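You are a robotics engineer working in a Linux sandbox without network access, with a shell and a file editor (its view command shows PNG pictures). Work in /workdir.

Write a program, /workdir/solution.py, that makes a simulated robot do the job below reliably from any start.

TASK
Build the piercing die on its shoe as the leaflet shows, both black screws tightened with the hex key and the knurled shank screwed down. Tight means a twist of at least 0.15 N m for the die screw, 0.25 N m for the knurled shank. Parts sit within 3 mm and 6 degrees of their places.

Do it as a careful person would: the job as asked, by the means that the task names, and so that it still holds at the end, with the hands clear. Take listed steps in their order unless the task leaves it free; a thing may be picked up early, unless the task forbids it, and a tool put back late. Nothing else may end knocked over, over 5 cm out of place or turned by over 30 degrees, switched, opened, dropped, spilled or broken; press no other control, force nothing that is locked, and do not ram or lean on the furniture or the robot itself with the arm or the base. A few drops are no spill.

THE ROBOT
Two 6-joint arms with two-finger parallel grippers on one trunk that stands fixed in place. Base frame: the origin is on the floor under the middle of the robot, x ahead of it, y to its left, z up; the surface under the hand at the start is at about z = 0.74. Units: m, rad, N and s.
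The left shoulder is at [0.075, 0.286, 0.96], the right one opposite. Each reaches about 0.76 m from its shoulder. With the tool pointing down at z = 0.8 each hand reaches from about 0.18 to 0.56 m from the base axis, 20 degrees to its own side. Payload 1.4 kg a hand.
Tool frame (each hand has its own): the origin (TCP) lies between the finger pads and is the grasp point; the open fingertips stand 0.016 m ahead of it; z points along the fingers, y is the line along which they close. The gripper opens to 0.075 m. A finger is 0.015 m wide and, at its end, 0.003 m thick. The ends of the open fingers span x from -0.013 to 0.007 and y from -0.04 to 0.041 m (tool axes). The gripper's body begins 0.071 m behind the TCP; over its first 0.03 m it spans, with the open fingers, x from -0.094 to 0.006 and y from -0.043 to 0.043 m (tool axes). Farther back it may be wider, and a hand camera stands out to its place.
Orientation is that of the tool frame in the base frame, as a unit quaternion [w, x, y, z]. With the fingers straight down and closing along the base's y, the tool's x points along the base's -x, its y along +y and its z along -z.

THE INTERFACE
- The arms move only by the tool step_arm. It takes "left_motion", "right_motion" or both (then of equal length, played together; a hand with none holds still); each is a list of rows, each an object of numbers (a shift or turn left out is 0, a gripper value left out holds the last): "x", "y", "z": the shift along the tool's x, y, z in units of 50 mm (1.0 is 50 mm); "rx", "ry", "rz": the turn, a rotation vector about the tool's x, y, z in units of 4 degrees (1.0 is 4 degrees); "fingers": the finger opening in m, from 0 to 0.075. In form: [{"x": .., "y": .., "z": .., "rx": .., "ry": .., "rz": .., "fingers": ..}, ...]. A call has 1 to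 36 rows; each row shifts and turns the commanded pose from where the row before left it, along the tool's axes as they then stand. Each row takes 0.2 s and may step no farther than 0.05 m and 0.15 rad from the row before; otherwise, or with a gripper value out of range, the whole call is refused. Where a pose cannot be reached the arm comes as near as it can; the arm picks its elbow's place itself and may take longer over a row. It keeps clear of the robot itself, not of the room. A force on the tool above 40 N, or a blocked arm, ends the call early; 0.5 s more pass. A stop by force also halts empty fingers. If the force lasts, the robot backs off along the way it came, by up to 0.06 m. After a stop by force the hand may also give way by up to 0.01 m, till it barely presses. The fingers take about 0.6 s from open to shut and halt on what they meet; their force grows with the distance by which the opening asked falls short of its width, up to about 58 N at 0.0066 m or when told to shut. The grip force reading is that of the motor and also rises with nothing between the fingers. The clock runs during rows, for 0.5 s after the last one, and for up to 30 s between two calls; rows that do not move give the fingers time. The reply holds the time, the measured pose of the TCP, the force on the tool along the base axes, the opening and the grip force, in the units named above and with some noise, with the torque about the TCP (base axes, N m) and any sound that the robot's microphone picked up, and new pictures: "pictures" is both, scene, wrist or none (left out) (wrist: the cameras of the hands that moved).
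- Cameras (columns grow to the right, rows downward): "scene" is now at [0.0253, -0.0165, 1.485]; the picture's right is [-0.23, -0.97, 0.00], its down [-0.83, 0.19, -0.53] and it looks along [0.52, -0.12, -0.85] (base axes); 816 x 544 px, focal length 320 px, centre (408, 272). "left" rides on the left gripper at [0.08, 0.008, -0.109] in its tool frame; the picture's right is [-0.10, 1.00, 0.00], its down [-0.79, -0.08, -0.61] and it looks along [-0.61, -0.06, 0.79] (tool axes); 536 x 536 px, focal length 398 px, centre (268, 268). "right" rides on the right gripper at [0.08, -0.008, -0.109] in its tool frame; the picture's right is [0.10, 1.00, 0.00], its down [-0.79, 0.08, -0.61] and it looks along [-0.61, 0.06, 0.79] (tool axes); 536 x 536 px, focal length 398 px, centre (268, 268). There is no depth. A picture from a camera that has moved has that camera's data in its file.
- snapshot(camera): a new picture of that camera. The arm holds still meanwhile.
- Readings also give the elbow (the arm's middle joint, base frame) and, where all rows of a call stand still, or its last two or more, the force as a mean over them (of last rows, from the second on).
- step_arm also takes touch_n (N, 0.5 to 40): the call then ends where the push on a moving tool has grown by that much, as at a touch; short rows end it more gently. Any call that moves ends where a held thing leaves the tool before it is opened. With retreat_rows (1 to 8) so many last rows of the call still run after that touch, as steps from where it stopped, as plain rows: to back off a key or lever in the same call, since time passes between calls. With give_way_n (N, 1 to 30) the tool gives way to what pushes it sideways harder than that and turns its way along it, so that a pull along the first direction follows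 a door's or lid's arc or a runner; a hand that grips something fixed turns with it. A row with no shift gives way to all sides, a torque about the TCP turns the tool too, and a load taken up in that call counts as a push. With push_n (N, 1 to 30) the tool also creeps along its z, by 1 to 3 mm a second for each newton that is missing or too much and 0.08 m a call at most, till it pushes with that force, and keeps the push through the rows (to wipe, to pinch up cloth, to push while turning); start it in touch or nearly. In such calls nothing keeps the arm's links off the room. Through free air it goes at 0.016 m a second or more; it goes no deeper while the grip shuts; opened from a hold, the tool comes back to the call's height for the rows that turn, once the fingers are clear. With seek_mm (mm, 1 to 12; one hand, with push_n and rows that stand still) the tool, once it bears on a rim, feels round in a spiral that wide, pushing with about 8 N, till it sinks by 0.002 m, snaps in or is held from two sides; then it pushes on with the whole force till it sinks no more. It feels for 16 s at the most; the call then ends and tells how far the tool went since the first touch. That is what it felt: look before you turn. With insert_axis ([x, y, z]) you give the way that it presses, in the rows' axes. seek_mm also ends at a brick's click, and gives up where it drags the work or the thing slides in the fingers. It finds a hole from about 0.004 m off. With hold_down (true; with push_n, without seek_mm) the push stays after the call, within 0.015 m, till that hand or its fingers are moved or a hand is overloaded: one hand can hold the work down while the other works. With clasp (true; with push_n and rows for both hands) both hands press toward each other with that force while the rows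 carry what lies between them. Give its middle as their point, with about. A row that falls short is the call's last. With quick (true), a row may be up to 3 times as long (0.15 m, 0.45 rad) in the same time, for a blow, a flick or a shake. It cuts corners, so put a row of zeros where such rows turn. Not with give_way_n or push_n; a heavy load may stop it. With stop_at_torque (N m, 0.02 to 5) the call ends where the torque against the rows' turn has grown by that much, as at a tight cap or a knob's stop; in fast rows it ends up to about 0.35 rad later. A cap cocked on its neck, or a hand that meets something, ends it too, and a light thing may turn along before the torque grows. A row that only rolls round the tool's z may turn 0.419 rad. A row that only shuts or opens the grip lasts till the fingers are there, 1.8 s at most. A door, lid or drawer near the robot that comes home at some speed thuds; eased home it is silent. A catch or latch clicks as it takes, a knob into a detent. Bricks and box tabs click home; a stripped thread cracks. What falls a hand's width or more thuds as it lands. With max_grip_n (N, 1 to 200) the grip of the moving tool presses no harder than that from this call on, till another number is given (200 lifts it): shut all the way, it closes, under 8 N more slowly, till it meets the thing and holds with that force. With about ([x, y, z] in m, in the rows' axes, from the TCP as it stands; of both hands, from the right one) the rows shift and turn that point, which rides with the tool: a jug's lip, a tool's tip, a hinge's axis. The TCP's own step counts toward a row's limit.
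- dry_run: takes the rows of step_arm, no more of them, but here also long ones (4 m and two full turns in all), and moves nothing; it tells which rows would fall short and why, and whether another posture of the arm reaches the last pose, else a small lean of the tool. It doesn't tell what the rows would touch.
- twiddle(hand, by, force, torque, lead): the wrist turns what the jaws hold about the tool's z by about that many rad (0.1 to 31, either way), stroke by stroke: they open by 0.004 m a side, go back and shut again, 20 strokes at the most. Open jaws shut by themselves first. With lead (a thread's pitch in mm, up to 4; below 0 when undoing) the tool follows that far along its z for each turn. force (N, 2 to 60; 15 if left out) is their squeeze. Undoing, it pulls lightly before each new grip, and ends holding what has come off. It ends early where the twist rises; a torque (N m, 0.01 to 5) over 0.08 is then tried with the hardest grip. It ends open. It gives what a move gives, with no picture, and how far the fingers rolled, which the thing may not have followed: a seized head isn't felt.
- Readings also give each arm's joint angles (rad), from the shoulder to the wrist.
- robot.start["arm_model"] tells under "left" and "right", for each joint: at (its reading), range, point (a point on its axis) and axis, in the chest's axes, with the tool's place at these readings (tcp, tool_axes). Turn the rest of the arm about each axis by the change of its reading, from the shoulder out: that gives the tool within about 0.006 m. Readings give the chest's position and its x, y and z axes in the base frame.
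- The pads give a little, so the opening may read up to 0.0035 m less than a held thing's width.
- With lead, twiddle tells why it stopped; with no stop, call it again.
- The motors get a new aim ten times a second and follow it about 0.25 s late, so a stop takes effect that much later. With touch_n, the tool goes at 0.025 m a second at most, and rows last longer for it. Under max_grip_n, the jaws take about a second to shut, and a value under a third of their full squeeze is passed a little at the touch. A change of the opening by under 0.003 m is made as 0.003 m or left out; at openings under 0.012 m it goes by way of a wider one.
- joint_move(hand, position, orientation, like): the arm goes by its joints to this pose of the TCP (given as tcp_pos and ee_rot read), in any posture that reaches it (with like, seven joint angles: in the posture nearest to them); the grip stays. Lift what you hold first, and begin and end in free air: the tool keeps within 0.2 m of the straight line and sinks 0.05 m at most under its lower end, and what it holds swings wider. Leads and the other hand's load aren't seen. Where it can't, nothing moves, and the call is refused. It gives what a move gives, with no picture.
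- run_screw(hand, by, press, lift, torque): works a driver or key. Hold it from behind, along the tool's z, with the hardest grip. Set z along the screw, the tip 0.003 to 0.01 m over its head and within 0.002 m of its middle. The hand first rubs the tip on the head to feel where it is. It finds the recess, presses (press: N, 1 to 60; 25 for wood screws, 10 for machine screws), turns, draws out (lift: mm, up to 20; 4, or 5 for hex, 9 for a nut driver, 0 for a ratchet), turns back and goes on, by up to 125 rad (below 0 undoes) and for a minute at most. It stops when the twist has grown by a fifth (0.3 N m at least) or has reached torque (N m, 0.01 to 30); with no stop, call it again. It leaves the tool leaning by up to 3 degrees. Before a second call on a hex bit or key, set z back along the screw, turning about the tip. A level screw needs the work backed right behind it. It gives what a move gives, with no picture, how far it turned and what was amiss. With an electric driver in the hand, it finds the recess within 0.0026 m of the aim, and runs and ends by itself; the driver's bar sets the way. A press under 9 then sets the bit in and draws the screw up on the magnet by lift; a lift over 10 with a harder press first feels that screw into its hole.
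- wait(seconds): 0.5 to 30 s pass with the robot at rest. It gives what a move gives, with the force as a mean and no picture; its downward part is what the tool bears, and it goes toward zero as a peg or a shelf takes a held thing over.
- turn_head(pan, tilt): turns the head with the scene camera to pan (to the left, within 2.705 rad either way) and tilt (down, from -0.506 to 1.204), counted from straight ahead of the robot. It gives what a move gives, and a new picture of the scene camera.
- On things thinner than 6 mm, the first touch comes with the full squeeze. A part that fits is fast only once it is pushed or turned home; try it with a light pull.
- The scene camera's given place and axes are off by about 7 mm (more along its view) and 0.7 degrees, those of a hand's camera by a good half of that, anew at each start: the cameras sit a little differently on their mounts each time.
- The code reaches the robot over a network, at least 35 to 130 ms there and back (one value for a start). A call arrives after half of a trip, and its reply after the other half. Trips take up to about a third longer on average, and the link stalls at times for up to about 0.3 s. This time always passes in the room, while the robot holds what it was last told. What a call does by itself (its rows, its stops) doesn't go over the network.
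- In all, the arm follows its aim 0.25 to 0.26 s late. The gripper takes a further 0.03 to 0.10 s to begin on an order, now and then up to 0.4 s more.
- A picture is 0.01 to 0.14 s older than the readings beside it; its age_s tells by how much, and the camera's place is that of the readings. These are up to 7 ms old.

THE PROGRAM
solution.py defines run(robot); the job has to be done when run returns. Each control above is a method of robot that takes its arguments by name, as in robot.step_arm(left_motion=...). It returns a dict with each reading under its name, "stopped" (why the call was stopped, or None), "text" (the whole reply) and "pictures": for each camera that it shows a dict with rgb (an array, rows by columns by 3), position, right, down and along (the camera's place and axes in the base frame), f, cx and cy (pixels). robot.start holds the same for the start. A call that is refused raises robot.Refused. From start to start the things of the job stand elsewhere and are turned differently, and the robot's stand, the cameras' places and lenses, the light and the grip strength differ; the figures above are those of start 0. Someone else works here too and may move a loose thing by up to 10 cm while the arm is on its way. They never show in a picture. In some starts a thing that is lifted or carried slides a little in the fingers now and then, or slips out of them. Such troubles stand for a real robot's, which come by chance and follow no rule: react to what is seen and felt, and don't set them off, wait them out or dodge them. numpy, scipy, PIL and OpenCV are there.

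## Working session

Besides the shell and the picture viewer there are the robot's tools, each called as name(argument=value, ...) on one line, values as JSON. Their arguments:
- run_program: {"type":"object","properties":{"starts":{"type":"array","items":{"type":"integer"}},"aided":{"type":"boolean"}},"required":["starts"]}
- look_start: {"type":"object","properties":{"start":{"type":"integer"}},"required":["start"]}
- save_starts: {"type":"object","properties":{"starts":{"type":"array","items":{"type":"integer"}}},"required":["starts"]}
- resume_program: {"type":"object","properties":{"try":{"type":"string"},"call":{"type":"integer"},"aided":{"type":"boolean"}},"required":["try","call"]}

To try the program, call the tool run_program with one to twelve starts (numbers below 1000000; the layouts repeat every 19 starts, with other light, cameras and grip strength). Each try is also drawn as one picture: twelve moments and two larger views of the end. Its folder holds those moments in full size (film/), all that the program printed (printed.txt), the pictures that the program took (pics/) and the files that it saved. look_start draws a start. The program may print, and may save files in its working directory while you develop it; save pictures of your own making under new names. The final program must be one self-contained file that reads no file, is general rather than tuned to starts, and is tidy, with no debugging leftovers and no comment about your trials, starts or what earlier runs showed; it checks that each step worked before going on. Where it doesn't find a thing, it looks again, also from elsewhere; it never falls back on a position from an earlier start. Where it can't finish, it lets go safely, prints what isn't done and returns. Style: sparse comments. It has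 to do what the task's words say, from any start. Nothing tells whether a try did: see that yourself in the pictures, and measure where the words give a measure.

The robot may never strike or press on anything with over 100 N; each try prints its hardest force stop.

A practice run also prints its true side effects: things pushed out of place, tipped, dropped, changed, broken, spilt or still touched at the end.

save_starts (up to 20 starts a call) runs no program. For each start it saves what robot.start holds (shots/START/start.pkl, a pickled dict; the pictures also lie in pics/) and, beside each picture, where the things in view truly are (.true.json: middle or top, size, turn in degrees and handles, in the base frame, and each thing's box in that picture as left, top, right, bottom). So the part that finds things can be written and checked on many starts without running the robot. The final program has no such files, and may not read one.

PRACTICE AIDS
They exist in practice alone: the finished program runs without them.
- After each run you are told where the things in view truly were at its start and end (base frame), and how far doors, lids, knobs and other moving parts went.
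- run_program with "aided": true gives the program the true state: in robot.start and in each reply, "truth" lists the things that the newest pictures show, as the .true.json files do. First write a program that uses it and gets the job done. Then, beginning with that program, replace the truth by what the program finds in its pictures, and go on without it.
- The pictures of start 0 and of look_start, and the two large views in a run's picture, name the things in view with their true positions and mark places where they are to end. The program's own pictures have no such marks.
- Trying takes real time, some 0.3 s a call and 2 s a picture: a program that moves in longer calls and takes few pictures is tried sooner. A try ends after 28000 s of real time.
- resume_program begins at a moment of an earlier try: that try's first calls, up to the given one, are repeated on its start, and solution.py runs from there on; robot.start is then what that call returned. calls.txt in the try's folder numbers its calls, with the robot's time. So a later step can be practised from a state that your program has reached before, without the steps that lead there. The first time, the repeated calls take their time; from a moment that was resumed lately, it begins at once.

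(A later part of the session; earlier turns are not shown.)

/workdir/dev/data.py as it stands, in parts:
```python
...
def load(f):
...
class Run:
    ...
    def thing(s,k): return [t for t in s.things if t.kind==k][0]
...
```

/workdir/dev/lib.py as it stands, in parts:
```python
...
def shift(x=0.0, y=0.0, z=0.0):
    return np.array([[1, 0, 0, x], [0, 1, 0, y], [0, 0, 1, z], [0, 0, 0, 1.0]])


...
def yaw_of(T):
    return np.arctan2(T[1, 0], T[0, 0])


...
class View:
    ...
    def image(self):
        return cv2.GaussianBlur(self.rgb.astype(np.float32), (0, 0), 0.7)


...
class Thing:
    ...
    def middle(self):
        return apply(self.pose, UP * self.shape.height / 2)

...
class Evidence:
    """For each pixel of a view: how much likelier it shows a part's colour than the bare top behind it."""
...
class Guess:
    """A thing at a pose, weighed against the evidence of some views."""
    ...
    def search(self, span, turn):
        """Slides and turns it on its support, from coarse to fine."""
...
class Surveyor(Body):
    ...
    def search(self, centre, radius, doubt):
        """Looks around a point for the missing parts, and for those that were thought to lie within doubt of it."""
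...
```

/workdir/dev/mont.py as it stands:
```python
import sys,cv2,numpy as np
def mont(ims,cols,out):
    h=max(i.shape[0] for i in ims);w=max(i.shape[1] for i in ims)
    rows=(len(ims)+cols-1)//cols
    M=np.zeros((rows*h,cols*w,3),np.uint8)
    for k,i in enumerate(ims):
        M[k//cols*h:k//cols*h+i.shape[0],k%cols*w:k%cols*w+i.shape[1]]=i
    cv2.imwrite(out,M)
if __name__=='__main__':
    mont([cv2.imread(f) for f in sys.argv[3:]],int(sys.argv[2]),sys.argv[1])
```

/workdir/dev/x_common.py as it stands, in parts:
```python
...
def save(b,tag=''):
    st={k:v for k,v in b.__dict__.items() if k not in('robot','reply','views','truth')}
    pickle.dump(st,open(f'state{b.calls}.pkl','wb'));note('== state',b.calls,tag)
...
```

```bash
cd /workdir; cat src/m3_things.py; cat src/m8_hands.py
```

```text
# ---------------------------------------------------------------- things

COLOURS = ['steel', 'polished', 'black', 'brass', 'bronze', 'blue', 'grey', 'bright', 'hole', 'cream', 'red']


def ring(x, y, z, radius, count=24):
    """Points on a level circle and their tangents."""
    a = np.arange(count) * 2 * np.pi / count
    return np.c_[x + radius * np.cos(a), y + radius * np.sin(a), z + 0 * a], np.c_[-np.sin(a), np.cos(a), 0 * a]


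def polygon(corners, step):
    """Points along a closed polygon and their tangents."""
    sides = np.roll(corners, -1, 0) - corners
    ends = np.r_[0, np.cumsum(norm(sides, axis=1))]
    count = max(int(ends[-1] / step), 8)
    at = (np.arange(count) + 0.5) * ends[-1] / count
    i = np.searchsorted(ends, at) - 1
    tangents = unit(sides[i])
    return corners[i] + tangents * (at - ends[i])[:, None], tangents


class Solid:
    """An upright cylinder (one size) or slab with cut corners (two sizes), from z0 to z1."""

    def __init__(self, z0, z1, size, colour, corner=0.0, chamfer=0.6, at=np.eye(4), sides=24):
        self.round = np.isscalar(size)
        self.half = np.r_[np.ones(2) * size, z1 - z0] / 2
        self.pose = at @ shift(z=(z0 + z1) / 2)
        self.colour, self.corner, self.chamfer, self.sides = colour, corner, chamfer, sides
        h = self.half[2]
        self.vertices = np.vstack([self.section(z, inset) for z, inset in
                                   ((-h, chamfer), (chamfer - h, 0), (h - chamfer, 0), (h, chamfer))])

    def section(self, z, inset=0.0):
        a, b = self.half[:2] - inset
        if self.round:
            return apply(self.pose, ring(0, 0, z, a, self.sides)[0])
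        c = max(self.corner, 0.1)
        half = np.array([(a, b - c), (a - c, b), (c - a, b), (-a, b - c)])
        return apply(self.pose, np.c_[np.vstack([half, -half]), np.full(8, z)])

    def surface(self, step):
        """Points on the solid, and their normals times the area that each stands for."""
        a, b, h = self.half
        levels = max(round(2 * h / step), 2)
        points, normals = [], []
        for z in ((np.arange(levels) + 0.5) / levels * 2 - 1) * h:
            around, tangents = polygon(self.section(z), step)
            points.append(around)
            normals.append(np.cross(tangents, self.pose[:3, 2]) * norm(np.diff(around, axis=0), axis=1).max() * 2 * h / levels)
        fine = min(step * 0.7, a / 2.6)
        x, y = np.meshgrid(*(np.arange(0.5 - round(w / fine), round(w / fine)) * w / round(w / fine) for w in (a, b)))
        inside = np.hypot(x, y) < a if self.round else abs(x) + abs(y) < a + b - self.corner
        for s in (-1, 1):
            points.append(apply(self.pose, np.c_[x[inside], y[inside], np.full(inside.sum(), s * h)]))
            normals.append(np.tile(s * self.pose[:3, 2] * 4 * a * b / x.size, (inside.sum(), 1)))
        return np.vstack(points), np.vstack(normals)


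class Shape:
    """Solids, and the mouths (x, y, z, radius) of the holes in their top faces."""

    def __init__(self, solids, holes=()):
        self.solids, self.holes = solids, np.reshape(holes, (-1, 4))
        self.vertices = np.vstack([s.vertices for s in solids])
        self.height = self.vertices[:, 2].max()
        self.radius = norm(self.vertices[:, :2], axis=1).max()
        self.round = all(s.round for s in solids)
        self.skin = np.vstack([polygon(s.section(z), 8 + self.radius / 10)[0] for s in solids
                               for z in np.linspace(-s.half[2], s.half[2], 2 + int(s.half[2] / 8))])
        faces = [s.surface(1.6 + (self.radius + self.height / 4) / 14) for s in solids]
        self.points, self.normals = (np.vstack(column) for column in zip(*faces))
        self.colours = np.repeat([COLOURS.index(s.colour) for s in solids], [len(f[0]) for f in faces])
        for x, y, z, radius in self.holes:
            mouth = (norm(self.points[:, :2] - (x, y), axis=1) < radius) & (self.normals[:, 2] != 0)
            self.colours[mouth] = COLOURS.index('hole')


def turned(*steps, bore=0):
    """A round part from its (length, diameter, colour) steps, foot first."""
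    levels = np.cumsum([0] + [step[0] for step in steps])
    solids = [Solid(z0, z1, d, colour) for z0, z1, (_, d, colour) in zip(levels, levels[1:], steps)]
    return Shape(solids, [(0, 0, levels[-1], bore / 2)] if bore else ())


def drilled(size, corner, height, colour, holes, extras=()):
    return Shape([Solid(0, height, size, colour, corner, 0.3), *extras], [(x, y, height, r) for x, y, r in holes])


def clamps(x, size, height, colour, bolt=(15, 7)):
    return [solid for s in (-1, 1) for solid in (Solid(0, height, size, colour, at=shift(s * x)),
                                                 Solid(height, height + bolt[1], bolt[0], colour, at=shift(s * x)))]


PINS, SCREWS = ((-23, 18), (23, -18)), ((23, 18), (-23, -18))
PILLARS, PUNCHES = ((-58, 0), (58, 0)), ((-12.5, 0), (12.5, 0))
RACK_HOLES = ((-75, 55, 8.4), (-25, 55, 8.4), (25, 55, 5.4), (75, 55, 5.4), (-75, 0, 5.4), (-25, 0, 5.4),
              (25, 0, 4), (75, 0, 4), (-50, -55, 4.4), (0, -55, 8.4), (50, -55, 8.4))
LEAN = shift(z=4) @ rot_y(np.pi / 6)


def holes(places, radius):
    return [(x, y, radius) for x, y in places]


SHAPES = {
    'shoe': drilled((180, 100), 6, 25, 'grey', holes(PILLARS, 9) + holes(PINS, 5.9) + holes(SCREWS, 4.85),
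                    clamps(104, (28, 40), 8, 'grey')),
    'rack': drilled((200, 165), 4, 25, 'cream', RACK_HOLES, clamps(111, (22, 22), 5, 'cream')),
    'block': drilled((68, 56), 3, 16, 'grey', holes(PINS, 6.1) + holes(SCREWS, 4.9) + holes(PUNCHES, 9.1)),
    'plate': drilled((160, 50), 5, 18, 'bright', holes(PILLARS, 13.1) + holes(PUNCHES, 6.1) + [(0, 0, 5.1)]),
    'pin': turned((35, 10, 'steel')),
    'button': turned((16, 16, 'brass'), (9, 19, 'brass'), bore=10.5),
    'screw': turned((21, 8, 'black'), (8, 13, 'black')),
    'pillar': turned((110, 16, 'polished')),
    'spring': turned((50, 32, 'blue'), bore=18),
    'bush': turned((18, 24, 'bronze'), (9, 30, 'bronze'), bore=17),
    'punch': turned((37, 10, 'steel'), (10, 14, 'black')),
    'shank': turned((16, 7, 'black'), (10, 44, 'black'), (37, 20, 'steel')),
    'stand': drilled((50, 55), 4, 25, 'cream', [(0, 0, 4.4)], clamps(35, (16.5, 17), 4, 'cream', (10.5, 5.5))),
    'key': Shape([Solid(0, 100, 6.75, 'black', sides=6), Solid(100, 118, (80, 18), 'red', 3, 2.5)]),
    'leaflet': Shape([Solid(0, 300, (150, 423), 'cream', at=LEAN @ shift(74)), Solid(0, 4, (300, 423), 'cream', at=shift(149))]),
    'card': Shape([Solid(-1, 0, (297, 420), 'cream', chamfer=0)]),
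    'die': Shape([Solid(25, 116, (160, 50), 'grey')]),
    'hand': Shape([Solid(-85, -45, (104, 96), 'black', at=shift(-44)), Solid(-215, -85, 80, 'black', at=shift(-44)),
                   Solid(-130, -98, (110, 50), 'black', at=shift(50))]),
    'trunk': Shape([Solid(45, 116, (260, 850), 'grey', at=shift(38)), Solid(110, 800, 110, 'grey'),
                    *[Solid(110, 260, 120, 'grey', at=shift(60, y)) for y in (-300, 300)]]),
}


PARTS = {'pin': 2, 'block': 1, 'button': 2, 'screw': 2, 'pillar': 2, 'spring': 2, 'plate': 1, 'bush': 2, 'punch': 2,
         'shank': 1, 'key': 1}
REVERSIBLE = ('pin', 'pillar', 'spring')
# How far from upright a part comes to rest on a flat top, in degrees.
RESTS = {'pin': (0, 90), 'block': (0,), 'button': (0, 85, 180), 'screw': (81, 180), 'pillar': (90,),
         'spring': (0, 90), 'plate': (0,), 'bush': (0, 81, 180), 'punch': (0, 87), 'shank': (108,), 'key': (90,)}


def resting(kind, tilt):
    """Pose of a part that rests at the origin."""
    T = (rot_x if kind == 'key' else rot_y)(rad(tilt)) @ shift(z=-SHAPES[kind].height / 2)
    return shift(z=-apply(T, SHAPES[kind].vertices)[:, 2].min()) @ T


class Thing:
    seat = None

    def __init__(self, kind, pose):
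        self.kind, self.shape, self.pose = kind, SHAPES[kind], pose
        self.firm = kind not in PARTS

    @property
    def middle(self):
        return apply(self.pose, UP * self.shape.height / 2)

    @property
    def top(self):
        """Height of the level face on which a part may lie, or None."""
        if self.firm and self.kind in ('shoe', 'rack', 'block', 'plate'):
            return self.pose[2, 3] + self.shape.holes[0, 2]


def whole_hand(arm):
    """A hand with its fingers, as a thing that may be in the way of a view."""
    hand, fingers = Thing('hand', arm.pose), []
    for z, side in product(range(16, -56, -6), (-1, 1)):
        low, thick = (np.interp(5 - z, -FINGER[:, 0], FINGER[:, i]) for i in (1, 2))
        fingers.append(Solid(z - 8, z + 2, (11 - low, thick + 3), 'black',
                             at=shift((7 + low) / 2, side * (arm.width + thick + 1) / 2)))
    hand.shape = Shape(hand.shape.solids + fingers)
    return hand


class Obstacles:
    """Distances to the solids of some things."""

    def __init__(self, things):
        solids = [(t.pose @ s.pose, s) for t in things for s in t.shape.solids]
        self.back = np.array([inverse(T)[:3] for T, _ in solids]).reshape(-1, 3, 4)
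        self.half = np.array([s.half for _, s in solids]).reshape(-1, 3, 1)
        self.round = np.array([s.round for _, s in solids], bool)

    def each(self, points, chosen=slice(None)):
        back, half, is_round = self.back[chosen], self.half[chosen], self.round[chosen]
        local = abs(back[:, :, :3] @ points.T + back[:, :, 3:])
        local[is_round, 0] = np.hypot(local[is_round, 0], local[is_round, 1])
        local[is_round, 1] = 0
        local -= half
        return np.where(local.max(1) > 0, np.sqrt((np.maximum(local, 0) ** 2).sum(1)), local.max(1))

    def distance(self, points, horizon=30.0):
        """Distance of each point to the nearest solid, up to the horizon."""
        centre = points.mean(0)
        near = self.each(centre[None])[:, 0] < norm(points - centre, axis=1).max() + horizon
        return self.each(points, near).min(0, initial=horizon)

    def hidden(self, points, eye):
        """Which points lie behind a solid, seen from the eye."""
        start = self.back[:, :, :3] @ points.T + self.back[:, :, 3:]
        ray = self.back[:, :, :3] @ unit(eye - points).T
        ray[abs(ray) < 1e-9] = 1e-9
        half = self.half - 0.9
        a, b = (-half - start) / ray, (half - start) / ray
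        enter, leave = np.minimum(a, b), np.maximum(a, b)
        s, r = start[self.round, :2], ray[self.round, :2]
        square = (r * r).sum(1)
        nearest = -(s * r).sum(1) / square
        room = nearest ** 2 - ((s * s).sum(1) - half[self.round, 0] ** 2) / square
        chord = np.where(room > 0, np.sqrt(abs(room)), -1)
        enter[self.round, 0], leave[self.round, 0] = nearest - chord, nearest + chord
        return (np.maximum(enter.max(1), 0) < np.minimum(leave.min(1), norm(eye - points, axis=1))).any(0)


# ---------------------------------------------------------------- watching one hand with the other

class Watcher(Planner):
    """Measures a part against its hosts with both hand cameras."""

    def vantages(self, arm, points, swept):
        """Poses of the other hand, clear of this one's poses, that give some points a second line of sight."""
        observer = self.partner(arm)
        neighbour = np.vstack([arm.skeleton(T) for T in swept])
        obstacles, screen = Obstacles(self.others()), Obstacles([*self.others(), whole_hand(arm)])
        everything = Obstacles([*self.others(), *(Thing(self.held.kind, T @ self.grip) for T in swept if self.held)])
        clutter = Obstacles([t for t in self.others() if not t.firm])
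        cloud, middle, poses = self.cloud(observer, 75), points.mean(0), []
        for _ in range(3000):
            T = self.aim(observer, middle, *self.random.uniform((190, -100, 5, -25), (600, 100, 60, 25)), row=150)
            if (observer.margin(T) > 0.05 and not screen.hidden(points, (T @ observer.eye)[:3, 3]).any()
                    and self.gap(cloud, T, everything) > 20 and apart(observer.skeleton(T), neighbour) > 45):
                poses.append(T)
                if len(poses) == 100:
                    break
        own = arm.pose @ arm.eye
        rays = np.array([own, *(T @ observer.eye for T in poses)])[:, :3, 3] - middle
        sights = unit(rays) / norm(rays, axis=1)[:, None] * np.sqrt(np.clip(4 * unit(rays)[:, 2:], 0.1, 1))
        sights *= [[1 - 0.9 * clutter.hidden(ring(*middle, 14, 8)[0], middle + ray).mean()] for ray in rays]
        worth = abs(np.cross(sights[:, None], sights)[..., 2])
        local = apply(inverse(own), points)
        sees = (abs(local[:, :2] / local[:, 2:]) < 0.6).all() and not obstacles.hidden(points, own[:3, 3]).any()
        worth[0] *= 2 * (sees and unit(rays[0])[2] > 0.27)
        worth[:, 0] = 0
        while worth.max() > 0:
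            pair = [i for i in np.unravel_index(worth.argmax(), worth.shape) if i]
            route = [observer.pose] + [poses[i - 1] for i in pair]
            barred = [i for i, A, B in zip(pair, route, route[1:]) if not self.path(observer, A, B, 75, 0)]
            if not barred:
                note('  vantages', len(poses), [(round(norm(rays[i])), round(np.degrees(np.arctan2(*rays[i, 1::-1]))), round(np.degrees(np.arcsin(unit(rays[i])[2])))) for i in pair], 'barred', (worth.sum(1) + worth.sum(0) == 0).sum())  #dbg
                return route[1:]
            worth[barred[0]] = worth[:, barred[0]] = 0
        note('  NO vantages')  #dbg
        return []

    def observe(self, arm, vantages, seat):
        """Views of both hands, set right by a seat's hosts. The vantages are visited back and forth."""
        observer, hand = self.partner(arm), whole_hand(arm)
        views = [self.look(arm)]
        for T in vantages:
            if norm(observer.pose[:3, 3] - T[:3, 3]) < 10 or self.approach(observer, T):
                views.append(self.look(observer))
                views[-1].screens = [hand]
        vantages.reverse()
        if self.held:
            self.held.pose = arm.pose @ self.grip
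        return self.by_hosts(views, seat)

    def by_hosts(self, views, seat):
        group = Group(seat.hosts, seat.entry)
        for view in views:
            fit = Fit([view], group, group.pose, loose(2, 0.005), self.things, (7, 4, 2, 2))
            if fit.share < 0.65 and fit.count > 20:
                wide = wide_fit([view], group, group.pose, loose(3.5, 0.005), self.things, self.random)
                note('   widehost', fit.share, wide.share, (wide.pose - fit.pose)[:3, 3])  #dbg
                fit = wide if wide.share > fit.share + 0.1 else fit
            view.play = (2 if view is views[0] else 3.5) * np.eye(3)
            if fit.share > 0.45 and fit.count > 20:
                view.pose = group.pose @ inverse(fit.pose) @ view.pose
                view.play = np.linalg.cholesky(fit.covariance[:3, :3] + 0.1 * np.eye(3))
            elif fit.count > 20: shot(self, view, 'nohost', *seat.hosts)  #dbg
            note('   host', view.arm.name, fit.share, fit.count, untwist(inverse(group.pose) @ fit.pose) * [1, 1, 1, 57, 57, 57], norm(view.play, axis=1))  #dbg
< truncated lines 285-363 >
...ing])

        def room(offset):
            return min(4.5, (walls.distance(points + offset, 60) - cloud[:, 3]).min(), part.distance(points + offset).min() + 1.5)

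        steps = np.outer((min(norm(stance.away), 20), 10, 4, 0), unit(stance.away))
        offsets = [max((step + y * across for y in (0, -1, 1, -2, 2, -3, 3, -4, 4)), key=room) for step in steps]
        if min(map(room, offsets)) < -2.5:
            raise Trouble(f'the {thing.kind} lies too close to something')
        return [offsets[0] - steps[0] + stance.away, *offsets]

    def press_down(self, arm, goal, point, step=6.0):
        """Lowers the tool to a pose, or till it bears on something. Returns how far a point of it is short."""
        level, free = apply(goal, point)[2], min(arm.force[2], 3)
        height = short = apply(arm.pose, point)[2] - level
        while True:
            height = max(min(short - step, height - 2), -1)
            stopped = self.follow(arm, [shift(z=height) @ goal], 3)
            short = apply(arm.pose, point)[2] - level
            if stopped or height == -1 or short - height > step * (0.7 if arm.force[2] > free + 4 else 1.6):
                note('   down', short, height, apply(arm.pose, point)[:2] - apply(goal, point)[:2], 'F', arm.force, free)  #dbg
                return short

    def spot(self, thing, view):
        """Finds a part anew near where it was."""
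        others = self.others(thing)

        def outline(guess):
            return Fit([view], thing, guess.thing.pose, sliding(thing, guess.thing.pose, 1.5, 0.05, 0.5), others, (4, 3, 2, 2))

        evidence = [Evidence(view, self.bench, [t for t in self.fixed() if t is not thing])]
        guess = Guess(thing.kind, thing.pose, evidence, others).search(8, rad(16))
        if (rival := guess.or_reversed()) is not guess and outline(rival).share > outline(guess).share - 0.05:
            guess = rival
        if guess.quality < 0.8:
            rival = Guess(thing.kind, thing.pose, evidence, others).search(24, rad(40))
            guess = rival if rival.quality > max(guess.quality + 0.3, 0.7) else guess
        pose, fit = guess.thing.pose, outline(guess)
        if guess.quality < 0.5:
            rival = wide_fit([view], thing, thing.pose, sliding(thing, thing.pose, 2, 0.05, 0.5), others, self.random)
            fit = max(fit, rival, key=lambda fit: fit.share)
        note('  spot', thing.kind, 'q', guess.quality, guess.cover, 'share', fit.share, fit.count, guess.thing.middle - thing.middle, fit.moved if fit.share else '')  #dbg
        shot(self, view, 'spot', Thing(thing.kind, fit.pose if fit.share > 0.4 else pose))  #dbg
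        if guess.quality < 0.25 and fit.share <= 0.4:
            raise Lost(thing, 'is not where it was')
        thing.pose = fit.pose if fit.share > 0.4 else pose

    def sight(self, thing, view):
        """Sets a hand right by its view of a part whose place is known. The key may lean and turn in its hole."""
        in_hole, view.play = thing.kind == 'key' and thing.pose[2, 2] > 0.9, 2 * np.eye(3)
        ways = np.c_[sliding(thing, thing.pose, 0.5, 0.03), in_hole * np.diag([0, 0, 0, 0.02, 0.02, 0.07])[:, 3:]]
        fit = wide_fit([view], thing, thing.pose, ways, self.others(thing), self.random)
        note('  sight', thing.kind, fit.share, fit.count, fit.pose[:3, 3] - fit.poses[0][:3, 3], np.degrees(yaw_of(inverse(thing.pose) @ fit.pose)))  #dbg
        shot(self, view, 'spot', Thing(thing.kind, fit.poses[0]))  #dbg
        if fit.share < (0.55 if in_hole else 0.3 * (fit.count > 50)):
            raise Lost(thing, 'is not where it was')
        if fit.share > 0.4:
            view.arm.astray = view.arm.astray + thing.pose[:3, 3] - fit.poses[0][:3, 3]
            thing.pose = thing.pose @ rot_z(in_hole * yaw_of(inverse(thing.pose) @ fit.pose))

    def look_down(self, arm, thing, near):
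        """A steep view of a part, from a place near a pose."""
        obstacles, screen, cloud = Obstacles(self.others()), Obstacles(self.others(thing)), self.cloud(arm, 75)
        points, best = apply(thing.pose, thing.shape.skin[::5]), (np.inf, None)
        for _ in range(600):
            T = self.aim(arm, thing.middle, *self.random.uniform((190, -70, -10, -15), (400, 70, 45, 15)))
            eye = (T @ arm.eye)[:3, 3]
            cost = (norm(eye - thing.middle) / 60 + 20 * max(0.75 - unit(eye - thing.middle)[2], 0)
                    + norm(untwist(inverse(near) @ T)[3:]))
            if cost < best[0] and arm.margin(T) > 0.05 and self.gap(cloud, T, obstacles) > 20:
                best = min(best, (cost + 8 * screen.hidden(points, eye).mean(), T), key=lambda choice: choice[0])
        if best[1] is not None:
            self.approach(arm, best[1])
        return self.look(arm)

    def pick(self, thing, stance):
        arm, hold = stance.arm, stance.hold
        variant, hover = inverse(thing.pose) @ stance.part, shift(*stance.away) @ stance.tool
        eye, pinch = (hover @ arm.eye)[:3, 3], apply(stance.tool, hold.pinch)
        around = pinch + np.vstack([np.eye(3)[:2], -np.eye(3)[:2]]) * 10
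        poor = unit(eye - pinch)[2] < 0.5 or Obstacles(self.others(thing)).hidden(around, eye).sum() > 1
        stowed = thing.kind == 'key' and stance.seat.hosts
        self.use(arm)
        if poor and not stowed:
            self.spot(thing, self.look_down(arm, thing, hover))
        clouds = {w: self.cloud(arm, w) for w in np.minimum(stance.opening + np.array((10, 20)), 75)}
        roomy = [w for w, cloud in clouds.items()
                 if min(self.gap(cloud, hover, Obstacles(self.others())), self.berth(arm, cloud, hover)) > 5]
        self.travel(arm, hover, max(roomy, default=stance.opening))
        (self.sight if poor or stowed else self.spot)(thing, self.look(arm))
        thing.pose = thing.pose @ variant
        stance.astray = (arm.astray + (stance.part - thing.pose)[:3, 3]).clip(-4, 4)
        goal = thing.pose @ hold.askew(stance.skew)
        if norm(goal[:3, :3] - stance.tool[:3, :3]) > 0.7 or norm((goal - stance.tool)[:3, 3]) > 13 or arm.margin(goal) < -0.03:
            raise Trouble(f'the {thing.kind} lies otherwise than it seemed')
        start, *offsets = self.way_down(thing, stance, goal)
        if np.any(np.array(offsets)[:, :2]): note('  aside', norm(np.array(offsets)[:, :2], axis=1))  #dbg
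        self.slide(arm, shift(*start) @ goal, fingers=stance.opening)
        self.descend(arm, goal, (0, 0, 10), offsets)
        self.stay(arm, 1, fingers=0)
        note('  grip', arm.width, hold.width, untwist(inverse(goal) @ arm.pose) * [1, 1, 1, 57, 57, 57])  #dbg
        if not -3.6 < arm.width - hold.width < 1:
            self.let_go(arm, stance)
            raise Lost(thing, 'did not come between the fingers')
        slip = untwist(inverse(arm.pose) @ goal) * (1, 0, 1, 0, 1, 0)
        self.holder, self.held, self.clamp = arm, thing, arm.width
        self.grip, self.doubt = twist(slip) @ inverse(hold.pose), 1.0
        self.slide(arm, shift(z=max(stance.rise, 35)) @ goal, 8)
        if stance.skew:
            view = self.look(arm)
            grips = [twist(slip) @ inverse(hold.askew(angle)) for angle in np.linspace(0, stance.skew, 4)]
            shares = [self.fit_in_hand([view], arm.pose, grip).share for grip in grips]
            note('  skew', stance.skew, np.array(shares))  #dbg
            if max(shares) > shares[0] + 0.1:
                self.grip = grips[np.argmax(shares)]
                raise Trouble(f'the {thing.kind} sits askew in the fingers')
        if thing.kind == 'pillar' and stance.seat.hosts:
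            self.track([self.look(arm)])
            self.doubt = 1.0

    def let_go(self, arm, stance):
        if self.held:
            self.send(arm, [shift(z=1) @ arm.reading])
            self.held.pose = arm.pose @ self.grip
        self.holder = self.held = None
        self.stay(arm, 1, fingers=stance.opening)
        self.slide(arm, shift(*rot_z(stance.turn)[:3, :3] @ stance.away) @ arm.pose)

    def insert(self, stance):
        """Puts the held part into or onto its hosts. Returns the vantages from which that was watched."""
        arm, seat = stance.arm, stance.seat
        hover = shift(z=stance.rise) @ stance.part @ inverse(self.grip)
        self.travel(arm, hover)
        arm.astray, jams = stance.astray, 0
        vantages = self.vantages(arm, seat.entry + np.outer((4, 12), UP), [hover, stance.tool])
        for attempt, (x, y) in enumerate(PECKS):
            if self.track(self.observe(arm, vantages, seat)) < 0.33 and attempt > 2:
                break
            foot, goal = self.grip[:3, 3], shift(x, y) @ stance.part @ inverse(self.grip)
            goal = self.descend(arm, goal, foot, np.outer(seat.depth + np.array((9, 5, 2.5)), UP), 1.2)
            short = self.push_in(stance, goal, vantages)
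            jams += short < seat.depth
            if short < min(6, seat.depth - stance.drop - 7) or jams == 3:
                return vantages
            note('  PECK', x, y, short)  #dbg
            self.slide(arm, shift(z=seat.depth + 10) @ goal)
        raise Trouble(f'the {self.held.kind} does not go in')

    def push_in(self, stance, goal, vantages):
        """Lowers the held part, and looks where the feel leaves a doubt. Returns how far it stuck short, or inf."""
        arm, seat, kind = stance.arm, stance.seat, self.held.kind
        short = stance.drop + self.press_down(arm, shift(z=stance.drop) @ goal, self.grip[:3, 3])
        if short > seat.depth - 2:
            return np.inf
        if short < min(stance.drop + 3, seat.depth - 10) and kind not in ('shank', 'key'):
            return 0
        self.track(self.observe(arm, vantages, seat))
        foot = self.held.pose[:3, 3] - seat.entry
        note('  foot', foot)  #dbg
        if foot[2] > (-13 if kind == 'key' else -4) or norm(foot[:2]) > (1.8 if kind == 'shank' else 3 if foot[2] > -7 else 7):
            return np.inf
        short = foot[2] + seat.depth - stance.drop
        if short < 4 or kind == 'shank':
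            return 0
        for i, (x, y) in enumerate(PECKS[1:8 if foot[2] < -12 else 2]):
            goal = shift(2 * x, 2 * y, stance.drop) @ stance.part @ inverse(self.grip)
            if i:
                self.slide(arm, shift(z=foot[2] + seat.depth - stance.drop + 6) @ goal, 4)
            if (short := self.press_down(arm, goal, self.grip[:3, 3], 7 if i else 9)) < 4.5:
                break
        return short

    def centre(self, stance, vantages):
        """Shifts the held part, which has play in its seat, till it rests in the middle."""
        for _ in range(3):
            self.track(self.observe(stance.arm, vantages, stance.seat))
            note('  centre', (self.held.pose - stance.part)[:3, 3])  #dbg
            if norm((self.held.pose - stance.part)[:2, 3]) < 1.1:
                return
            self.land(stance, 0.8)

    def land(self, stance, tolerance=5.0):
        arm, foot = stance.arm, self.grip[:3, 3]
        goal = self.descend(arm, stance.part @ inverse(self.grip), foot, np.outer((9, 6, 4), UP), tolerance)
        self.press_down(arm, goal, foot)

    def set_down(self, stance):
        """Brings the held part to a seat and lets go."""
        thing, arm, seat = self.held, stance.arm, stance.seat
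        self.use(arm)
        if seat.hosts:
            vantages = self.insert(stance)
            if thing.kind == 'plate':
                self.centre(stance, vantages)
        else:
            self.travel(arm, shift(z=stance.rise) @ stance.part @ inverse(self.grip))
            self.track([self.look(arm)])
            self.land(stance)
        if stance.turn:
            self.follow(arm, [about(seat.entry, a) @ arm.pose for a in np.linspace(0, stance.turn, 8)], 15)
        self.let_go(arm, stance)
        thing.pose, thing.seat = seat.pose, seat
        if seat.topples:
            self.find_again(thing)
        elif thing.kind == 'key' and seat.hosts:
            thing.pose = about(seat.entry, stance.turn) @ stance.part
            self.check_key(arm)
        elif seat.hosts:
            self.inspect(thing, self.observe(arm, vantages, seat))

    def check_key(self, arm):
        self.use(arm)
        self.sight(self.key, self.look_down(arm, self.key, arm.pose))

    def lay_down(self, rest):
        """Sets the held part on a free place, the same way up as in a pose in which it rested."""
        arm, thing, hold = self.holder, self.held, Hold(inverse(self.grip), (0, 0, 0), self.clamp, 0)
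        rest = shift(*-rest[:2, 3], -apply(rest, thing.shape.vertices)[:, 2].min()) @ rest
        opening, obstacles = min(self.clamp + 15, 75), Obstacles(self.others())
        cloud = self.cloud(arm, opening)

        def ease(tool):
            margin = min(arm.margin(tool), arm.margin(shift(z=40) @ tool), 0.3)
            if margin < 0:
                return margin
            gap = (obstacles.distance(apply(tool, cloud[:, :3]), 80) - cloud[:, 3]).min()
            return min(margin, gap / 40, self.berth(arm, cloud, tool) / 60)

        tool = max((flat(x, y, rad(yaw)) @ rest @ hold.pose for x, y in self.free_places(thing, 12) for yaw in range(0, 360, 15)), key=ease)
        note('  lay down', tool[:3, 3], ease(tool))  #dbg
        if ease(tool) < 0:
            raise Trouble(f'there is no place for the {thing.kind}')
        self.set_down(Stance(Seat(tool @ self.grip), arm, hold, tool, 40, 0, opening, 0))

    def inspect(self, thing, views):
        """Checks that a part that was let go sits in its seat. A bad verdict needs a second look."""
        seat, play = thing.seat, 0.5 if thing.shape.round else 2
        poses = [shift(z=z) @ seat.pose for z in (0, *np.arange(5, seat.depth + 3, 4))]
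        for second in (False, True):
            if second:
                top = ring(*thing.pose[:2, 3], thing.pose[2, 3] + thing.shape.height + 2, 13, 6)[0]
                views = self.by_hosts(self.sweep(top, 3), seat) or views
            fits = [Fit(views, thing, T, sliding(thing, T, play, 0.02, 1.5), self.others(thing), (4, 3, 2, 2)) for T in poses]
            best = max(fits, key=lambda fit: fit.share + 0.12 * (fit is fits[0]))
            off = best.pose[:3, 3] - seat.pose[:3, 3]
            note('  inspect', thing.kind, best.share, best.count, off, np.degrees(wrap(yaw_of(best.pose) - yaw_of(seat.pose))), [round(float(f.share), 2) for f in fits][:6], self.near(Thing(thing.kind, seat.pose)))  #dbg
            for view, T in zip(views, best.poses): shot(self, view, 'seat', Thing(thing.kind, T))  #dbg
            gone = best.share < 0.35 and fits[0].count > 30
            thing.pose = best.pose if not gone and (off[2] > 3.5 or not thing.shape.round) else seat.pose
            if not gone and off[2] < 3.5 and norm(off[:2]) < 3:
                return
            note('DOUBT')  #dbg
        if gone:
            raise Lost(thing, 'is not in its place')
        raise Trouble(f'the {thing.kind} does not sit right')
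```

```bash
cd /workdir; cat src/m6_survey.py src/m9_build.py src/m9_main.py
```

```text
# ---------------------------------------------------------------- getting to know the bench

class Surveyor(Body):
    """Finds the things on the bench and keeps track of them."""

    @property
    def key(self):
        return next((t for t in self.things if t.kind == 'key'), None)

    def find_fixtures(self):
        for arm in self.arms:
            self.park(arm)
        for pan in (0, -0.35, 0.35, -0.7, 0.7):
            scene = View(self.take(self.robot.turn_head(pan=pan, tilt=1.0))['pictures']['scene'])
            found = [Overview(scene).find(kind) for kind in ('shoe', 'rack', 'key', 'leaflet')]
            if all(found):
                self.scene = scene
                self.shoe, self.rack, _, self.leaflet = found
                self.things += found
                return
        raise Trouble('the shoe, the rack, the key and the leaflet were not all found')

    def calibrate(self):
        fixtures = [self.shoe, self.rack]
        self.calibration = calibration = Calibration(self.arms, fixtures)
        obstacles = Obstacles(self.things)
        self.views = []
        for arm in self.arms:
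            cloud, choices = self.cloud(arm, 75), []
            for thing in fixtures * 2000:
                T = self.aim(arm, apply(thing.pose, UP * 25), *self.random.uniform((230, -100, -30, -30), (520, 100, 45, 30)))
                if T[0, 3] > 200 and arm.margin(T) > 0.1 and self.gap(cloud, T, obstacles, 60) > 25:
                    choices.append((T, thing, arm.joints_for(T), inverse(T @ arm.eye) @ thing.pose))
                    if len(choices) > 100:
                        break
            note(arm.name, 'choices', len(choices))  #dbg
            views, good = [], 0
            while choices and good < 9 and len(views) < 14:
                T, thing, _, _ = choices.pop(np.argmax([calibration.gain(arm, *c[1:], good) for c in choices]))
                if not self.visit(arm, T):
                    continue
                views.append(self.look(arm))
                LOG.append(('cal', arm.name, thing.kind, views[-1].rgb, arm.q, arm.slack, arm.width))  #dbg
                if calibration.add(views[-1], thing, self.others(thing)) is not None:
                    calibration.solve()
                    good += 1
            if len(views) > 3 and (tips := find_fingertips(views)) is not None:
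                calibration.tips.append((views[0], tips))
            self.views += views
            self.park(arm)
        calibration.solve(3)
        for arm in self.arms: e = arm.error; note(arm.name, np.degrees(e[:11]), e[11:14], np.degrees(e[14:16]), e[17:20], np.degrees(e[20:]))  #dbg
        note('resid', np.median(abs(np.array(calibration.residuals)), 0), [np.r_[t.pose[:2, 3], yaw_of(t.pose) * 57.3] for t in fixtures])  #dbg

    def map_bench(self):
        """Sets the scene picture right by the calibrated shoe and rack, and finds the rest of the fixed things."""
        overview = Overview(self.scene)
        seen, true = [], []
        for thing in (self.shoe, self.rack):
            pose = overview.find(thing.kind).pose
            pose = Fit([self.scene], thing, pose, sliding(thing, pose, 4, 0.04), (), (3, 2, 2)).pose
            corners = thing.shape.solids[0].section(thing.shape.solids[0].half[2])
            seen.append(self.scene.project(apply(pose, corners)))
            true.append(apply(thing.pose, corners))
        seen, true, first = np.vstack(seen), np.vstack(true), self.scene.pose
        spread = np.r_[[15] * 3, [0.03] * 3]

        def misses(x):
            self.scene.pose = first @ twist(x * spread)
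            return np.r_[(self.scene.project(true) - seen).ravel() / 1.5, x]

        misses(least_squares(misses, np.zeros(6)).x)
        overview = Overview(self.scene)
        self.bench = overview.bench().astype(float)
        self.bench[self.bench[:, 0] > self.bench[:, 0].mean(), 0] -= 45  # posts stand on its back edge
        for thing in (self.key, self.leaflet):
            thing.pose = (overview.find(thing.kind) or thing).pose
        self.key.pose = flat(*self.key.pose[:2, 3], yaw_of(self.shoe.pose), 6)
        self.stand = Thing('stand', shift(z=-6) @ self.key.pose)
        self.things.append(self.stand)

    def on_bench(self, points, inset):
        outline = self.bench.astype(np.float32)
        return np.array([cv2.pointPolygonTest(outline, (float(p[0]), float(p[1])), True) > inset for p in points])

    def sweep(self, points, times=1.5, arms=None):
        """Takes pictures till each point has been seen some times, from near and from different sides."""
        obstacles = Obstacles(self.others())
        choices, worth, rays = [], [], []
        for arm in arms or self.arms:
            cloud = self.cloud(arm, 75)
            for point in points[self.random.integers(len(points), size=min(500, 150 + 5 * len(points)))]:
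                T = self.aim(arm, point, *self.random.uniform((200, -80, -25, -15), (440, 80, 35, 15)))
                if arm.margin(T) > 0.05 and self.gap(cloud, T, obstacles) > 15:
                    camera = T @ arm.eye
                    local = apply(inverse(camera), points)
                    u, v = (local[:, :2] / np.maximum(local[:, 2:], 1) * 398).T
                    clear = (abs(u) < 235) & (v > -235) & ((v < -75) | (abs(u) < 70) & (v < 100))
                    clear &= ~obstacles.hidden(points, camera[:3, 3])
                    choices.append((arm, T))
                    rays.append(unit(camera[:3, 3] - points))
                    worth.append(clear * np.clip(4 * rays[-1][:, 2] - 1.6, 0, 1)
                                 * np.interp(norm(local, axis=1), (200, 380, 520), (1, 0.8, 0)))
        worth, rays = np.array(worth), np.array(rays)
        need, chosen = np.full(len(points), float(times)), []
        while choices and len(chosen) < 36:
            gains = (worth * np.minimum(need, 1)).sum(1)
            best = gains.argmax()
            if gains[best] < 0.1 + len(points) / 160:
                break
            chosen.append(choices[best])
            need = np.maximum(need - worth[best], 0)
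            worth = worth * np.where(((rays * rays[best]).sum(2) > 0.94) & (worth[best] > 0.3), 0.15, 1)
            worth[best] = 0
        views = []
        for arm, T in sorted(chosen, key=lambda c: (c[0].side, c[0].solve(c[1])[0])):
            if self.visit(arm, T):
                views.append(self.look(arm))
                LOG.append(('pic', arm.name, 'sweep', views[-1].rgb, arm.q, arm.slack, arm.width))  #dbg
        note('sweep', len(points), len(views), (need > 0.5).sum(), (need >= times).sum())  #dbg
        return views

    def locate_key(self):
        around = apply(self.stand.pose, [(x, y, z) for x, z in ((-35, 126), (35, 126), (-40, 20), (40, 20)) for y in (-20, 20)])
        views = self.sweep(around, 2.5)
        others = self.others(self.key, self.stand)
        evidence = [Evidence(view, self.bench, others) for view in views]
        for thing, span in ((self.key, 32), (self.stand, 16)):
            guess = Guess(thing.kind, thing.pose, evidence, others).search(span, rad(8))
            pose = guess.thing.pose
            fit = Fit(views, thing, pose, sliding(thing, pose, 3, 0.05, 1), others)
            note(thing.kind, guess.quality, guess.cover, fit.share, pose[:3, 3] - thing.pose[:3, 3], fit.pose[:3, 3], yaw_of(fit.pose) * 57.3)  #dbg
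            self.stand.pose = flat(*fit.pose[:2, 3], yaw_of(self.shoe.pose))
            thing.pose = fit.pose
            others.append(thing)
        self.home = Seat(self.key.pose, [self.stand], 25)
        for view in views: shot(self, view, 'key', self.key, self.stand, half=200)  #dbg
        return views

    def locate_leaflet(self, views):
        face = LEAN @ shift(z=148.5) @ rot_y(-np.pi / 2)
        card = Thing('card', self.leaflet.pose @ shift(-5) @ face)
        fit = Fit(views, card, card.pose, sliding(card, card.pose, 6, 0.03, 1), self.others(self.leaflet), (10, 6, 4, 2, 2))
        note('leaflet', fit.share, fit.count, fit.moved)  #dbg
        self.leaflet.pose = (fit.pose if fit.share > 0.3 else card.pose) @ inverse(face)

    def fixed(self):
        return [t for t in self.things if t.firm or t.kind == 'key']

    def take_stock(self):
        views = self.locate_key() + self.sweep(self.bench_points())
        for view in self.views:
            view.update()
        self.locate_leaflet(self.views + views)
        self.identify(self.views + views, np.r_[self.bench.min(0), self.bench.max(0)], (None,))
        for _ in range(2):
            if self.missing():
                self.search(self.shoe.middle, np.inf, 0)
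        self.headroom = 0.0

    def missing(self):
        return Counter(PARTS) - Counter(t.kind for t in self.things)

    def identify(self, views, box, supports):
        evidence = [Evidence(view, self.bench, self.things) for view in views]
        self.things += [g.thing for g in recognise(self.missing(), evidence, self.things, box, supports)]

    def search(self, centre, radius, doubt):
        """Looks around a point for the missing parts, and for those that were thought to lie within doubt of it."""
        self.things = [t for t in self.things if t in self.fixed() or norm((t.middle - centre)[:2]) >= doubt]
        supports = [t for t in self.things if t.top and norm((t.middle - centre)[:2]) < radius + 100]
        points = np.vstack([self.bench_points(), *(apply(t.pose, t.shape.skin[-16:] * (0.7, 0.7, 0)) + UP * 35 for t in supports)])
        headroom, self.headroom = self.headroom, max(self.headroom, 75)
        views = self.sweep(points[norm((points - centre)[:, :2], axis=1) < radius + 30], 2.2)
        self.headroom = headroom
        box = np.r_[np.maximum(self.bench.min(0), centre[:2] - radius - 60), np.minimum(self.bench.max(0), centre[:2] + radius + 60)]
        self.identify(views, box, (None, *supports))

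    def find_again(self, thing):
        self.things.remove(thing)
        for radius, doubt in ((130, 130), (300, 130), (np.inf, 0), (np.inf, np.inf)):
            self.search(thing.middle, radius, doubt)
            if not self.missing():
                return

    def bench_points(self):
        """Places on the bench within reach and in front of the leaflet."""
        grid = np.mgrid[150:1000:30, -1100:1100:30, 15:16].reshape(3, -1).T.astype(float)
        reach = np.min([norm(grid[:, :2] - arm.base[:2], axis=1) for arm in self.arms], 0)
        return grid[self.on_bench(grid, 15) & (reach < 700) & (Obstacles(self.things).distance(grid) > 3)]


# ---------------------------------------------------------------- the job

# The leaflet's steps: part, its places on the shoe, height of its foot there, height of the mouth that it meets,
# how early it may be let go, and the parts by which it is aimed.
STEPS = (('pin', PINS, 5, 25, (0, 3, 6), ('shoe',)),
         ('block', ((0, 0),), 25, 40, (0, 3), ('shoe', 'pin')),
         ('button', PUNCHES, 25, 41, (0, 3, 6), ('block',)),
         ('screw', SCREWS, 24.5, 41, (0, 3, 6), ('block', 'button')),
         ('pillar', PILLARS, 5.5, 25, (0,), ('shoe', 'block')),
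         ('spring', PILLARS, 25, 116, (0, 8, 16), ('pillar',)),
         ('plate', ((0, 0),), 75, 116, (0,), ('shoe', 'pillar')),
         ('bush', PILLARS, 75, 116, (0, 3, 6), ('pillar',)),
         ('punch', PUNCHES, 56, 93, (0, 4, 8), ('plate',)),
         ('shank', ((0, 0),), 92.5, 103, (0,), ('plate', 'punch')))


class Builder(Screwer):
    """Works through the leaflet."""

    def __init__(self, robot):
        super().__init__(robot)
        self.jobs = [('find the parts', 'prepare', ())]
        for step in STEPS:
            self.jobs += [(f'fit a {step[0]}', 'fit', (step, place)) for place in step[1]]
            if step[0] == 'screw':
                self.jobs += [('tighten the screws', 'tighten_screws', ()), ('put the key back', 'stow_key', ())]
        self.jobs += [('screw the shank down', 'tighten_shank', ()), ('leave the key in its stand', 'stow_key', ())]
        self.tight, self.origin = [], None

    def parts(self, kind, firm):
        return [t for t in self.things if t.kind == kind and t.firm == firm]

    def seat(self, step, place):
        kind, _, foot, mouth, _, hosts = step
        pose = self.shoe.pose @ shift(*place, foot)
        if kind in ('punch', 'shank'):
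            plate = self.parts('plate', True)[0].pose
            pose = flat(*plate[:2, 3], yaw_of(plate)) @ shift(*place, foot)
        hosts = [t for t in self.things if t.firm and t.kind in hosts]
        if kind in ('spring', 'bush'):
            hosts = [min(hosts, key=lambda t: norm((t.middle - pose[:3, 3])[:2]))]
        return Seat(pose, hosts, mouth)

    def put_back(self):
        """Returns a held part to where it was taken, or else to a free place."""
        if self.held and self.held is self.key:
            self.return_key(self.origin)
        if self.held and not self.origin.skew:
            with suppress(Trouble):
                self.set_down(self.origin)
        if self.held:
            self.lay_down(self.origin.part)

    def attempt(self, action, *arguments):
        """Tries an action; after a mishap the hands are emptied and what was lost is looked for."""
        try:
            try:
                action(*arguments)
                return True
            except Trouble as trouble:
                note('TROUBLE', trouble)  #dbg
                print(f'Mishap: {trouble}.')
                self.put_back()
        except Lost as lost:
            note('LOST', lost)  #dbg
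            print(f'Mishap: {lost}.')
            self.find_again(lost.thing)
        return False

    def carry(self, thing, source, target):
        note(thing.kind, 'plan', source.arm.name, source.cost, target.cost, 'tilt', round(np.degrees(np.arctan2(source.hold.pose[0, 2], -source.hold.pose[2, 2]))), source.hold.pose[:3, 3], 'drop', target.drop, thing.middle, 'to', target.seat.pose[:3, 3])  #dbg
        self.origin = source
        self.pick(thing, source)
        self.set_down(self.way_back(target) if self.stand in target.seat.hosts else target)

    def try_carrying(self, thing, source, target):
        """Returns whether it worked. A grasp that failed, and its like, is less welcome from then on."""
        done = self.attempt(self.carry, thing, source, target)
        for hold in () if done else holds(thing.kind):
            hold.cost += 1.5 * (hold.width == source.hold.width and norm((hold.pose - source.hold.pose)[:3, :3]) < 0.3)
        return done

    def put_aside(self, thing, keep_out=()):
        """Moves a part to a place from which it is easily fitted. Returns whether there was a way."""
        if thing is self.key:
            site = Site(self, thing, self.home)
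        else:
            _, places, foot, mouth, drops, _ = next(step for step in STEPS if step[0] == thing.kind)
            fixed = [t for t in self.things if t.firm and t.kind != thing.kind]
            site = Site(self, thing, Seat(self.shoe.pose @ shift(*places[0], foot), (), mouth), drops, fixed)
        _, source, target = self.route(thing, site, False, keep_out)
        if source:
            self.try_carrying(thing, source, target)
        return bool(source)

    def make_room(self, thing):
        """Puts aside what keeps the hands from a part. Returns whether there was such a thing to move."""
        blocker, keep_out = self.in_the_way(thing)
        if blocker: note('make room', thing.kind, blocker.kind)  #dbg
        return bool(blocker) and self.put_aside(blocker, keep_out)

    def bring(self, kind, seat, drops):
        """Brings a loose part of a kind to a seat, and returns it."""
        checked = False
        for _ in range(12):
            if not self.parts(kind, False):
                self.search(self.shoe.middle, np.inf, 0)
            others = [t for t in self.things if t.firm or not (t.seat and t.seat.hosts == seat.hosts and t.kind == kind)]
            site = Site(self, Thing(kind, seat.pose), seat, drops, others)
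            ways = [(*self.route(thing, site), thing) for thing in self.parts(kind, False)]
            if not ways:
                raise Trouble(f'no {kind} is to be seen')
            _, source, target, thing = min(ways, key=lambda way: (way[3] in others, way[0]))
            if (not source or source.cost > 6) and self.make_room(thing):
                continue
            if not source and checked:
                raise Trouble(f'no {kind} is within reach')
            if not source:
                self.find_again(thing)
                checked = True
            elif self.try_carrying(thing, source, target) and target.seat is seat:
                return thing
        raise Trouble(f'the {kind} could not be brought to its place')

    def fit(self, step, place):
        self.bring(step[0], self.seat(step, place), step[4]).firm = True

    def use_key(self):
        screws = [screw for screw in self.parts('screw', True) if screw not in self.tight]
        stance, strokes = self.key_plan(screws)
        self.origin = stance
        self.pick(self.key, stance)
        for screw, stroke in zip(screws, strokes):
            save(self)  #dbg
            self.tighten(screw, stroke)
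            self.tight.append(screw)
        save(self)  #dbg
        self.put_back()

    def tighten_screws(self):
        for _ in range(16):
            self.stow_key()
            self.attempt(self.use_key)
            if len(self.tight) == 2:
                return
        raise Trouble('the screws do not get tight')

    def stow_key(self):
        def stowed():
            return (self.key and self.stand in self.seat_of(self.key).hosts
                    and abs(wrap(yaw_of(self.key.pose) - yaw_of(self.home.pose), np.pi)) < rad(27))

        if stowed():
            self.attempt(self.check_key, min(self.arms, key=lambda arm: norm(arm.base - self.key.middle)))
        if not stowed():
            self.bring('key', self.home, (0,))

    def tighten_shank(self):
        step, place = STEPS[-1], (0, 0)
        for _ in range(3):
            if not self.parts('shank', True):
                self.fit(step, place)
            seat = self.seat(step, place)
            seat.pose = shift(z=-5.2) @ seat.pose
            if self.attempt(self.screw_down, self.parts('shank', True)[0], seat):
                return
        raise Trouble('the shank does not get tight')

    def fetch_early(self):
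        """Brings forward the parts that the die would cut off."""
        for step in STEPS[5:]:
            for thing in self.parts(step[0], False):
                if thing in self.things and self.cut_off(thing):
                    self.make_room(thing)
                    if thing in self.things:
                        self.put_aside(thing)

    def prepare(self):
        self.find_fixtures()
        gather(self, self.reply)  #dbg
        self.calibrate()
        self.map_bench()
        self.take_stock()
        finish(self); save(self)  #dbg
        self.fetch_early()

    def build(self):
        while self.jobs:
            if self.calls: save(self, self.jobs[0][0])  #dbg
            _, method, arguments = self.jobs[0]
            getattr(self, method)(*arguments)
            self.jobs.pop(0)

    def withdraw(self):
        """Lays down what a hand still holds, and takes both hands away."""
        self.put_back()
        for arm in sorted(self.arms, key=lambda arm: -arm.pose[2, 3]):
            self.park(arm)


def run(robot):
    builder = Builder(robot)
    for stage in (builder.build, builder.withdraw):
        try:
            stage()
        except (Trouble, Lost, robot.Refused) as trouble:
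            print(f'Stopped: {trouble}.')
    print('Not done: ' + '; '.join(job[0] for job in builder.jobs) + '.' if builder.jobs else 'The die is built.')
```

```bash
cd /workdir/dev; export OMP_NUM_THREADS=1; cat data.py | head -30; cat > k2.py <<'E'
from data import *
d=pickle.load(open(f'/workdir/runs/067_start126/shots/1729_268_spot.pkl','rb'))
things=[t for t in d['all'] if t.firm]
print([t.kind for t in things])
ev=[Evidence(d['view'],d['bench'],things)];c=d['things'][0].middle
print(c)
rack=[t for t in things if t.kind=='rack'][0]
for x,y,z,r in rack.shape.holes:
    pose=rack.pose@shift(x,y,6)
    g=Guess('key',pose,ev,things,4)
    q0=g.quality
    g.search(2,np.pi/2)
    print(pose[:3,3].round(),round(q0,2),g.thing.middle.round(),round(np.degrees(yaw_of(g.thing.pose))),round(g.quality,2),round(g.cover,2),len(g.evidence))
im=d['view'].rgb.copy() if hasattr(d['view'],'rgb') else d['view'].image.astype(np.uint8)
v=ev[0].valid
o=im.copy();o[~v]//=3
from PIL import Image
Image.fromarray(np.hstack([im,o])).save('/workdir/v/a.png')
E
python k2.py
```

```text
from lib import *
import glob
from mont import mont
def load(f):
    d=pickle.load(open(f,'rb'))
    arms={n:Arm(n,d['start']) for n in('left','right')};V=[]
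    for n,p,q,sl,w in d['views']:
        a=arms.get(n)
        if a: a.q,a.slack,a.width=q,sl,w
        V.append(View(p,a))
    T={}
    for L in d['truth']:
        for t in L or []: T[(t['name'],tuple(np.round(t['centre'],2)))]=t
    return arms,V,list(T.values())
def ortho(v,x0,x1,y0,y1,z,s):
    x,y=np.meshgrid(np.arange(x1,x0,-s),np.arange(y1,y0,-s),indexing='ij')
    return sample(v.rgb,v.project(np.dstack([x,y,0*x+z])))[:,:,::-1].copy()
class Run:
    def __init__(s,f):
        if not f.endswith('pkl'): f=sorted(glob.glob(f'/workdir/runs/{f}/log.pkl'))[-1]
        s.d=d=pickle.load(open(f,'rb'));s.arms={n:Arm(n,d['start']) for n in('left','right')}
        for a,e in zip(s.arms.values(),d['err']): a.error=e
        s.things=[Thing(*t) for t in d['things']];s.truth=list((d['truth'] or {}).values())
        s.pics=[l for l in d['log'] if l[0] in('pic','cal')]
    def view(s,l):
        if isinstance(l,int): l=s.pics[l]
        a=s.arms[l[1]];a.q,a.slack,a.width=l[4:7];p=dict(s.d['start']['pictures'][l[1]],rgb=l[3]);v=View(p,a);v.tag=l[2];return v
    def thing(s,k): return [t for t in s.things if t.kind==k][0]
def overlay(v,things,centre=None,half=60,s=4,others=(),gamma=.8):
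    im=np.clip((v.rgb[:,:,::-1]/255.)**gamma*255,0,255).astype(np.uint8)
['trunk', 'shoe', 'rack', 'leaflet', 'stand', 'plate', 'block', 'spring', 'spring', 'bush', 'button', 'button', 'pillar', 'pillar', 'screw', 'pin', 'screw', 'pin']
[546.06 152.53  64.86]
[435. 128.   6.] -3.01 [434. 126.  65.] 166 -3.01 0.61 1
[437. 178.   6.] -2.96 [437. 176.  65.] 154 -2.95 0.7 1
[439. 228.   6.] -2.87 [437. 229.  65.] 46 -2.89 0.73 1
[441. 278.   6.] -2.78 [439. 279.  65.] -2 -2.79 0.13 1
[490. 126.   6.] -2.89 [490. 128.  65.] 22 -1.82 0.91 1
[492. 176.   6.] -2.94 [494. 174.  65.] 142 -2.64 0.88 1
[494. 226.   6.] -2.91 [496. 227.  65.] 70 -2.9 0.88 1
[496. 276.   6.] -2.81 [494. 277.  65.] -2 -2.83 0.53 1
[546. 149.   6.] -1.22 [548. 151.  65.] 22 0.08 0.95 1
[548. 199.   6.] -2.31 [548. 197.  65.] 106 -1.99 0.9 1
[550. 249.   6.] -2.84 [552. 250.  65.] -2 -2.87 0.68 1
```

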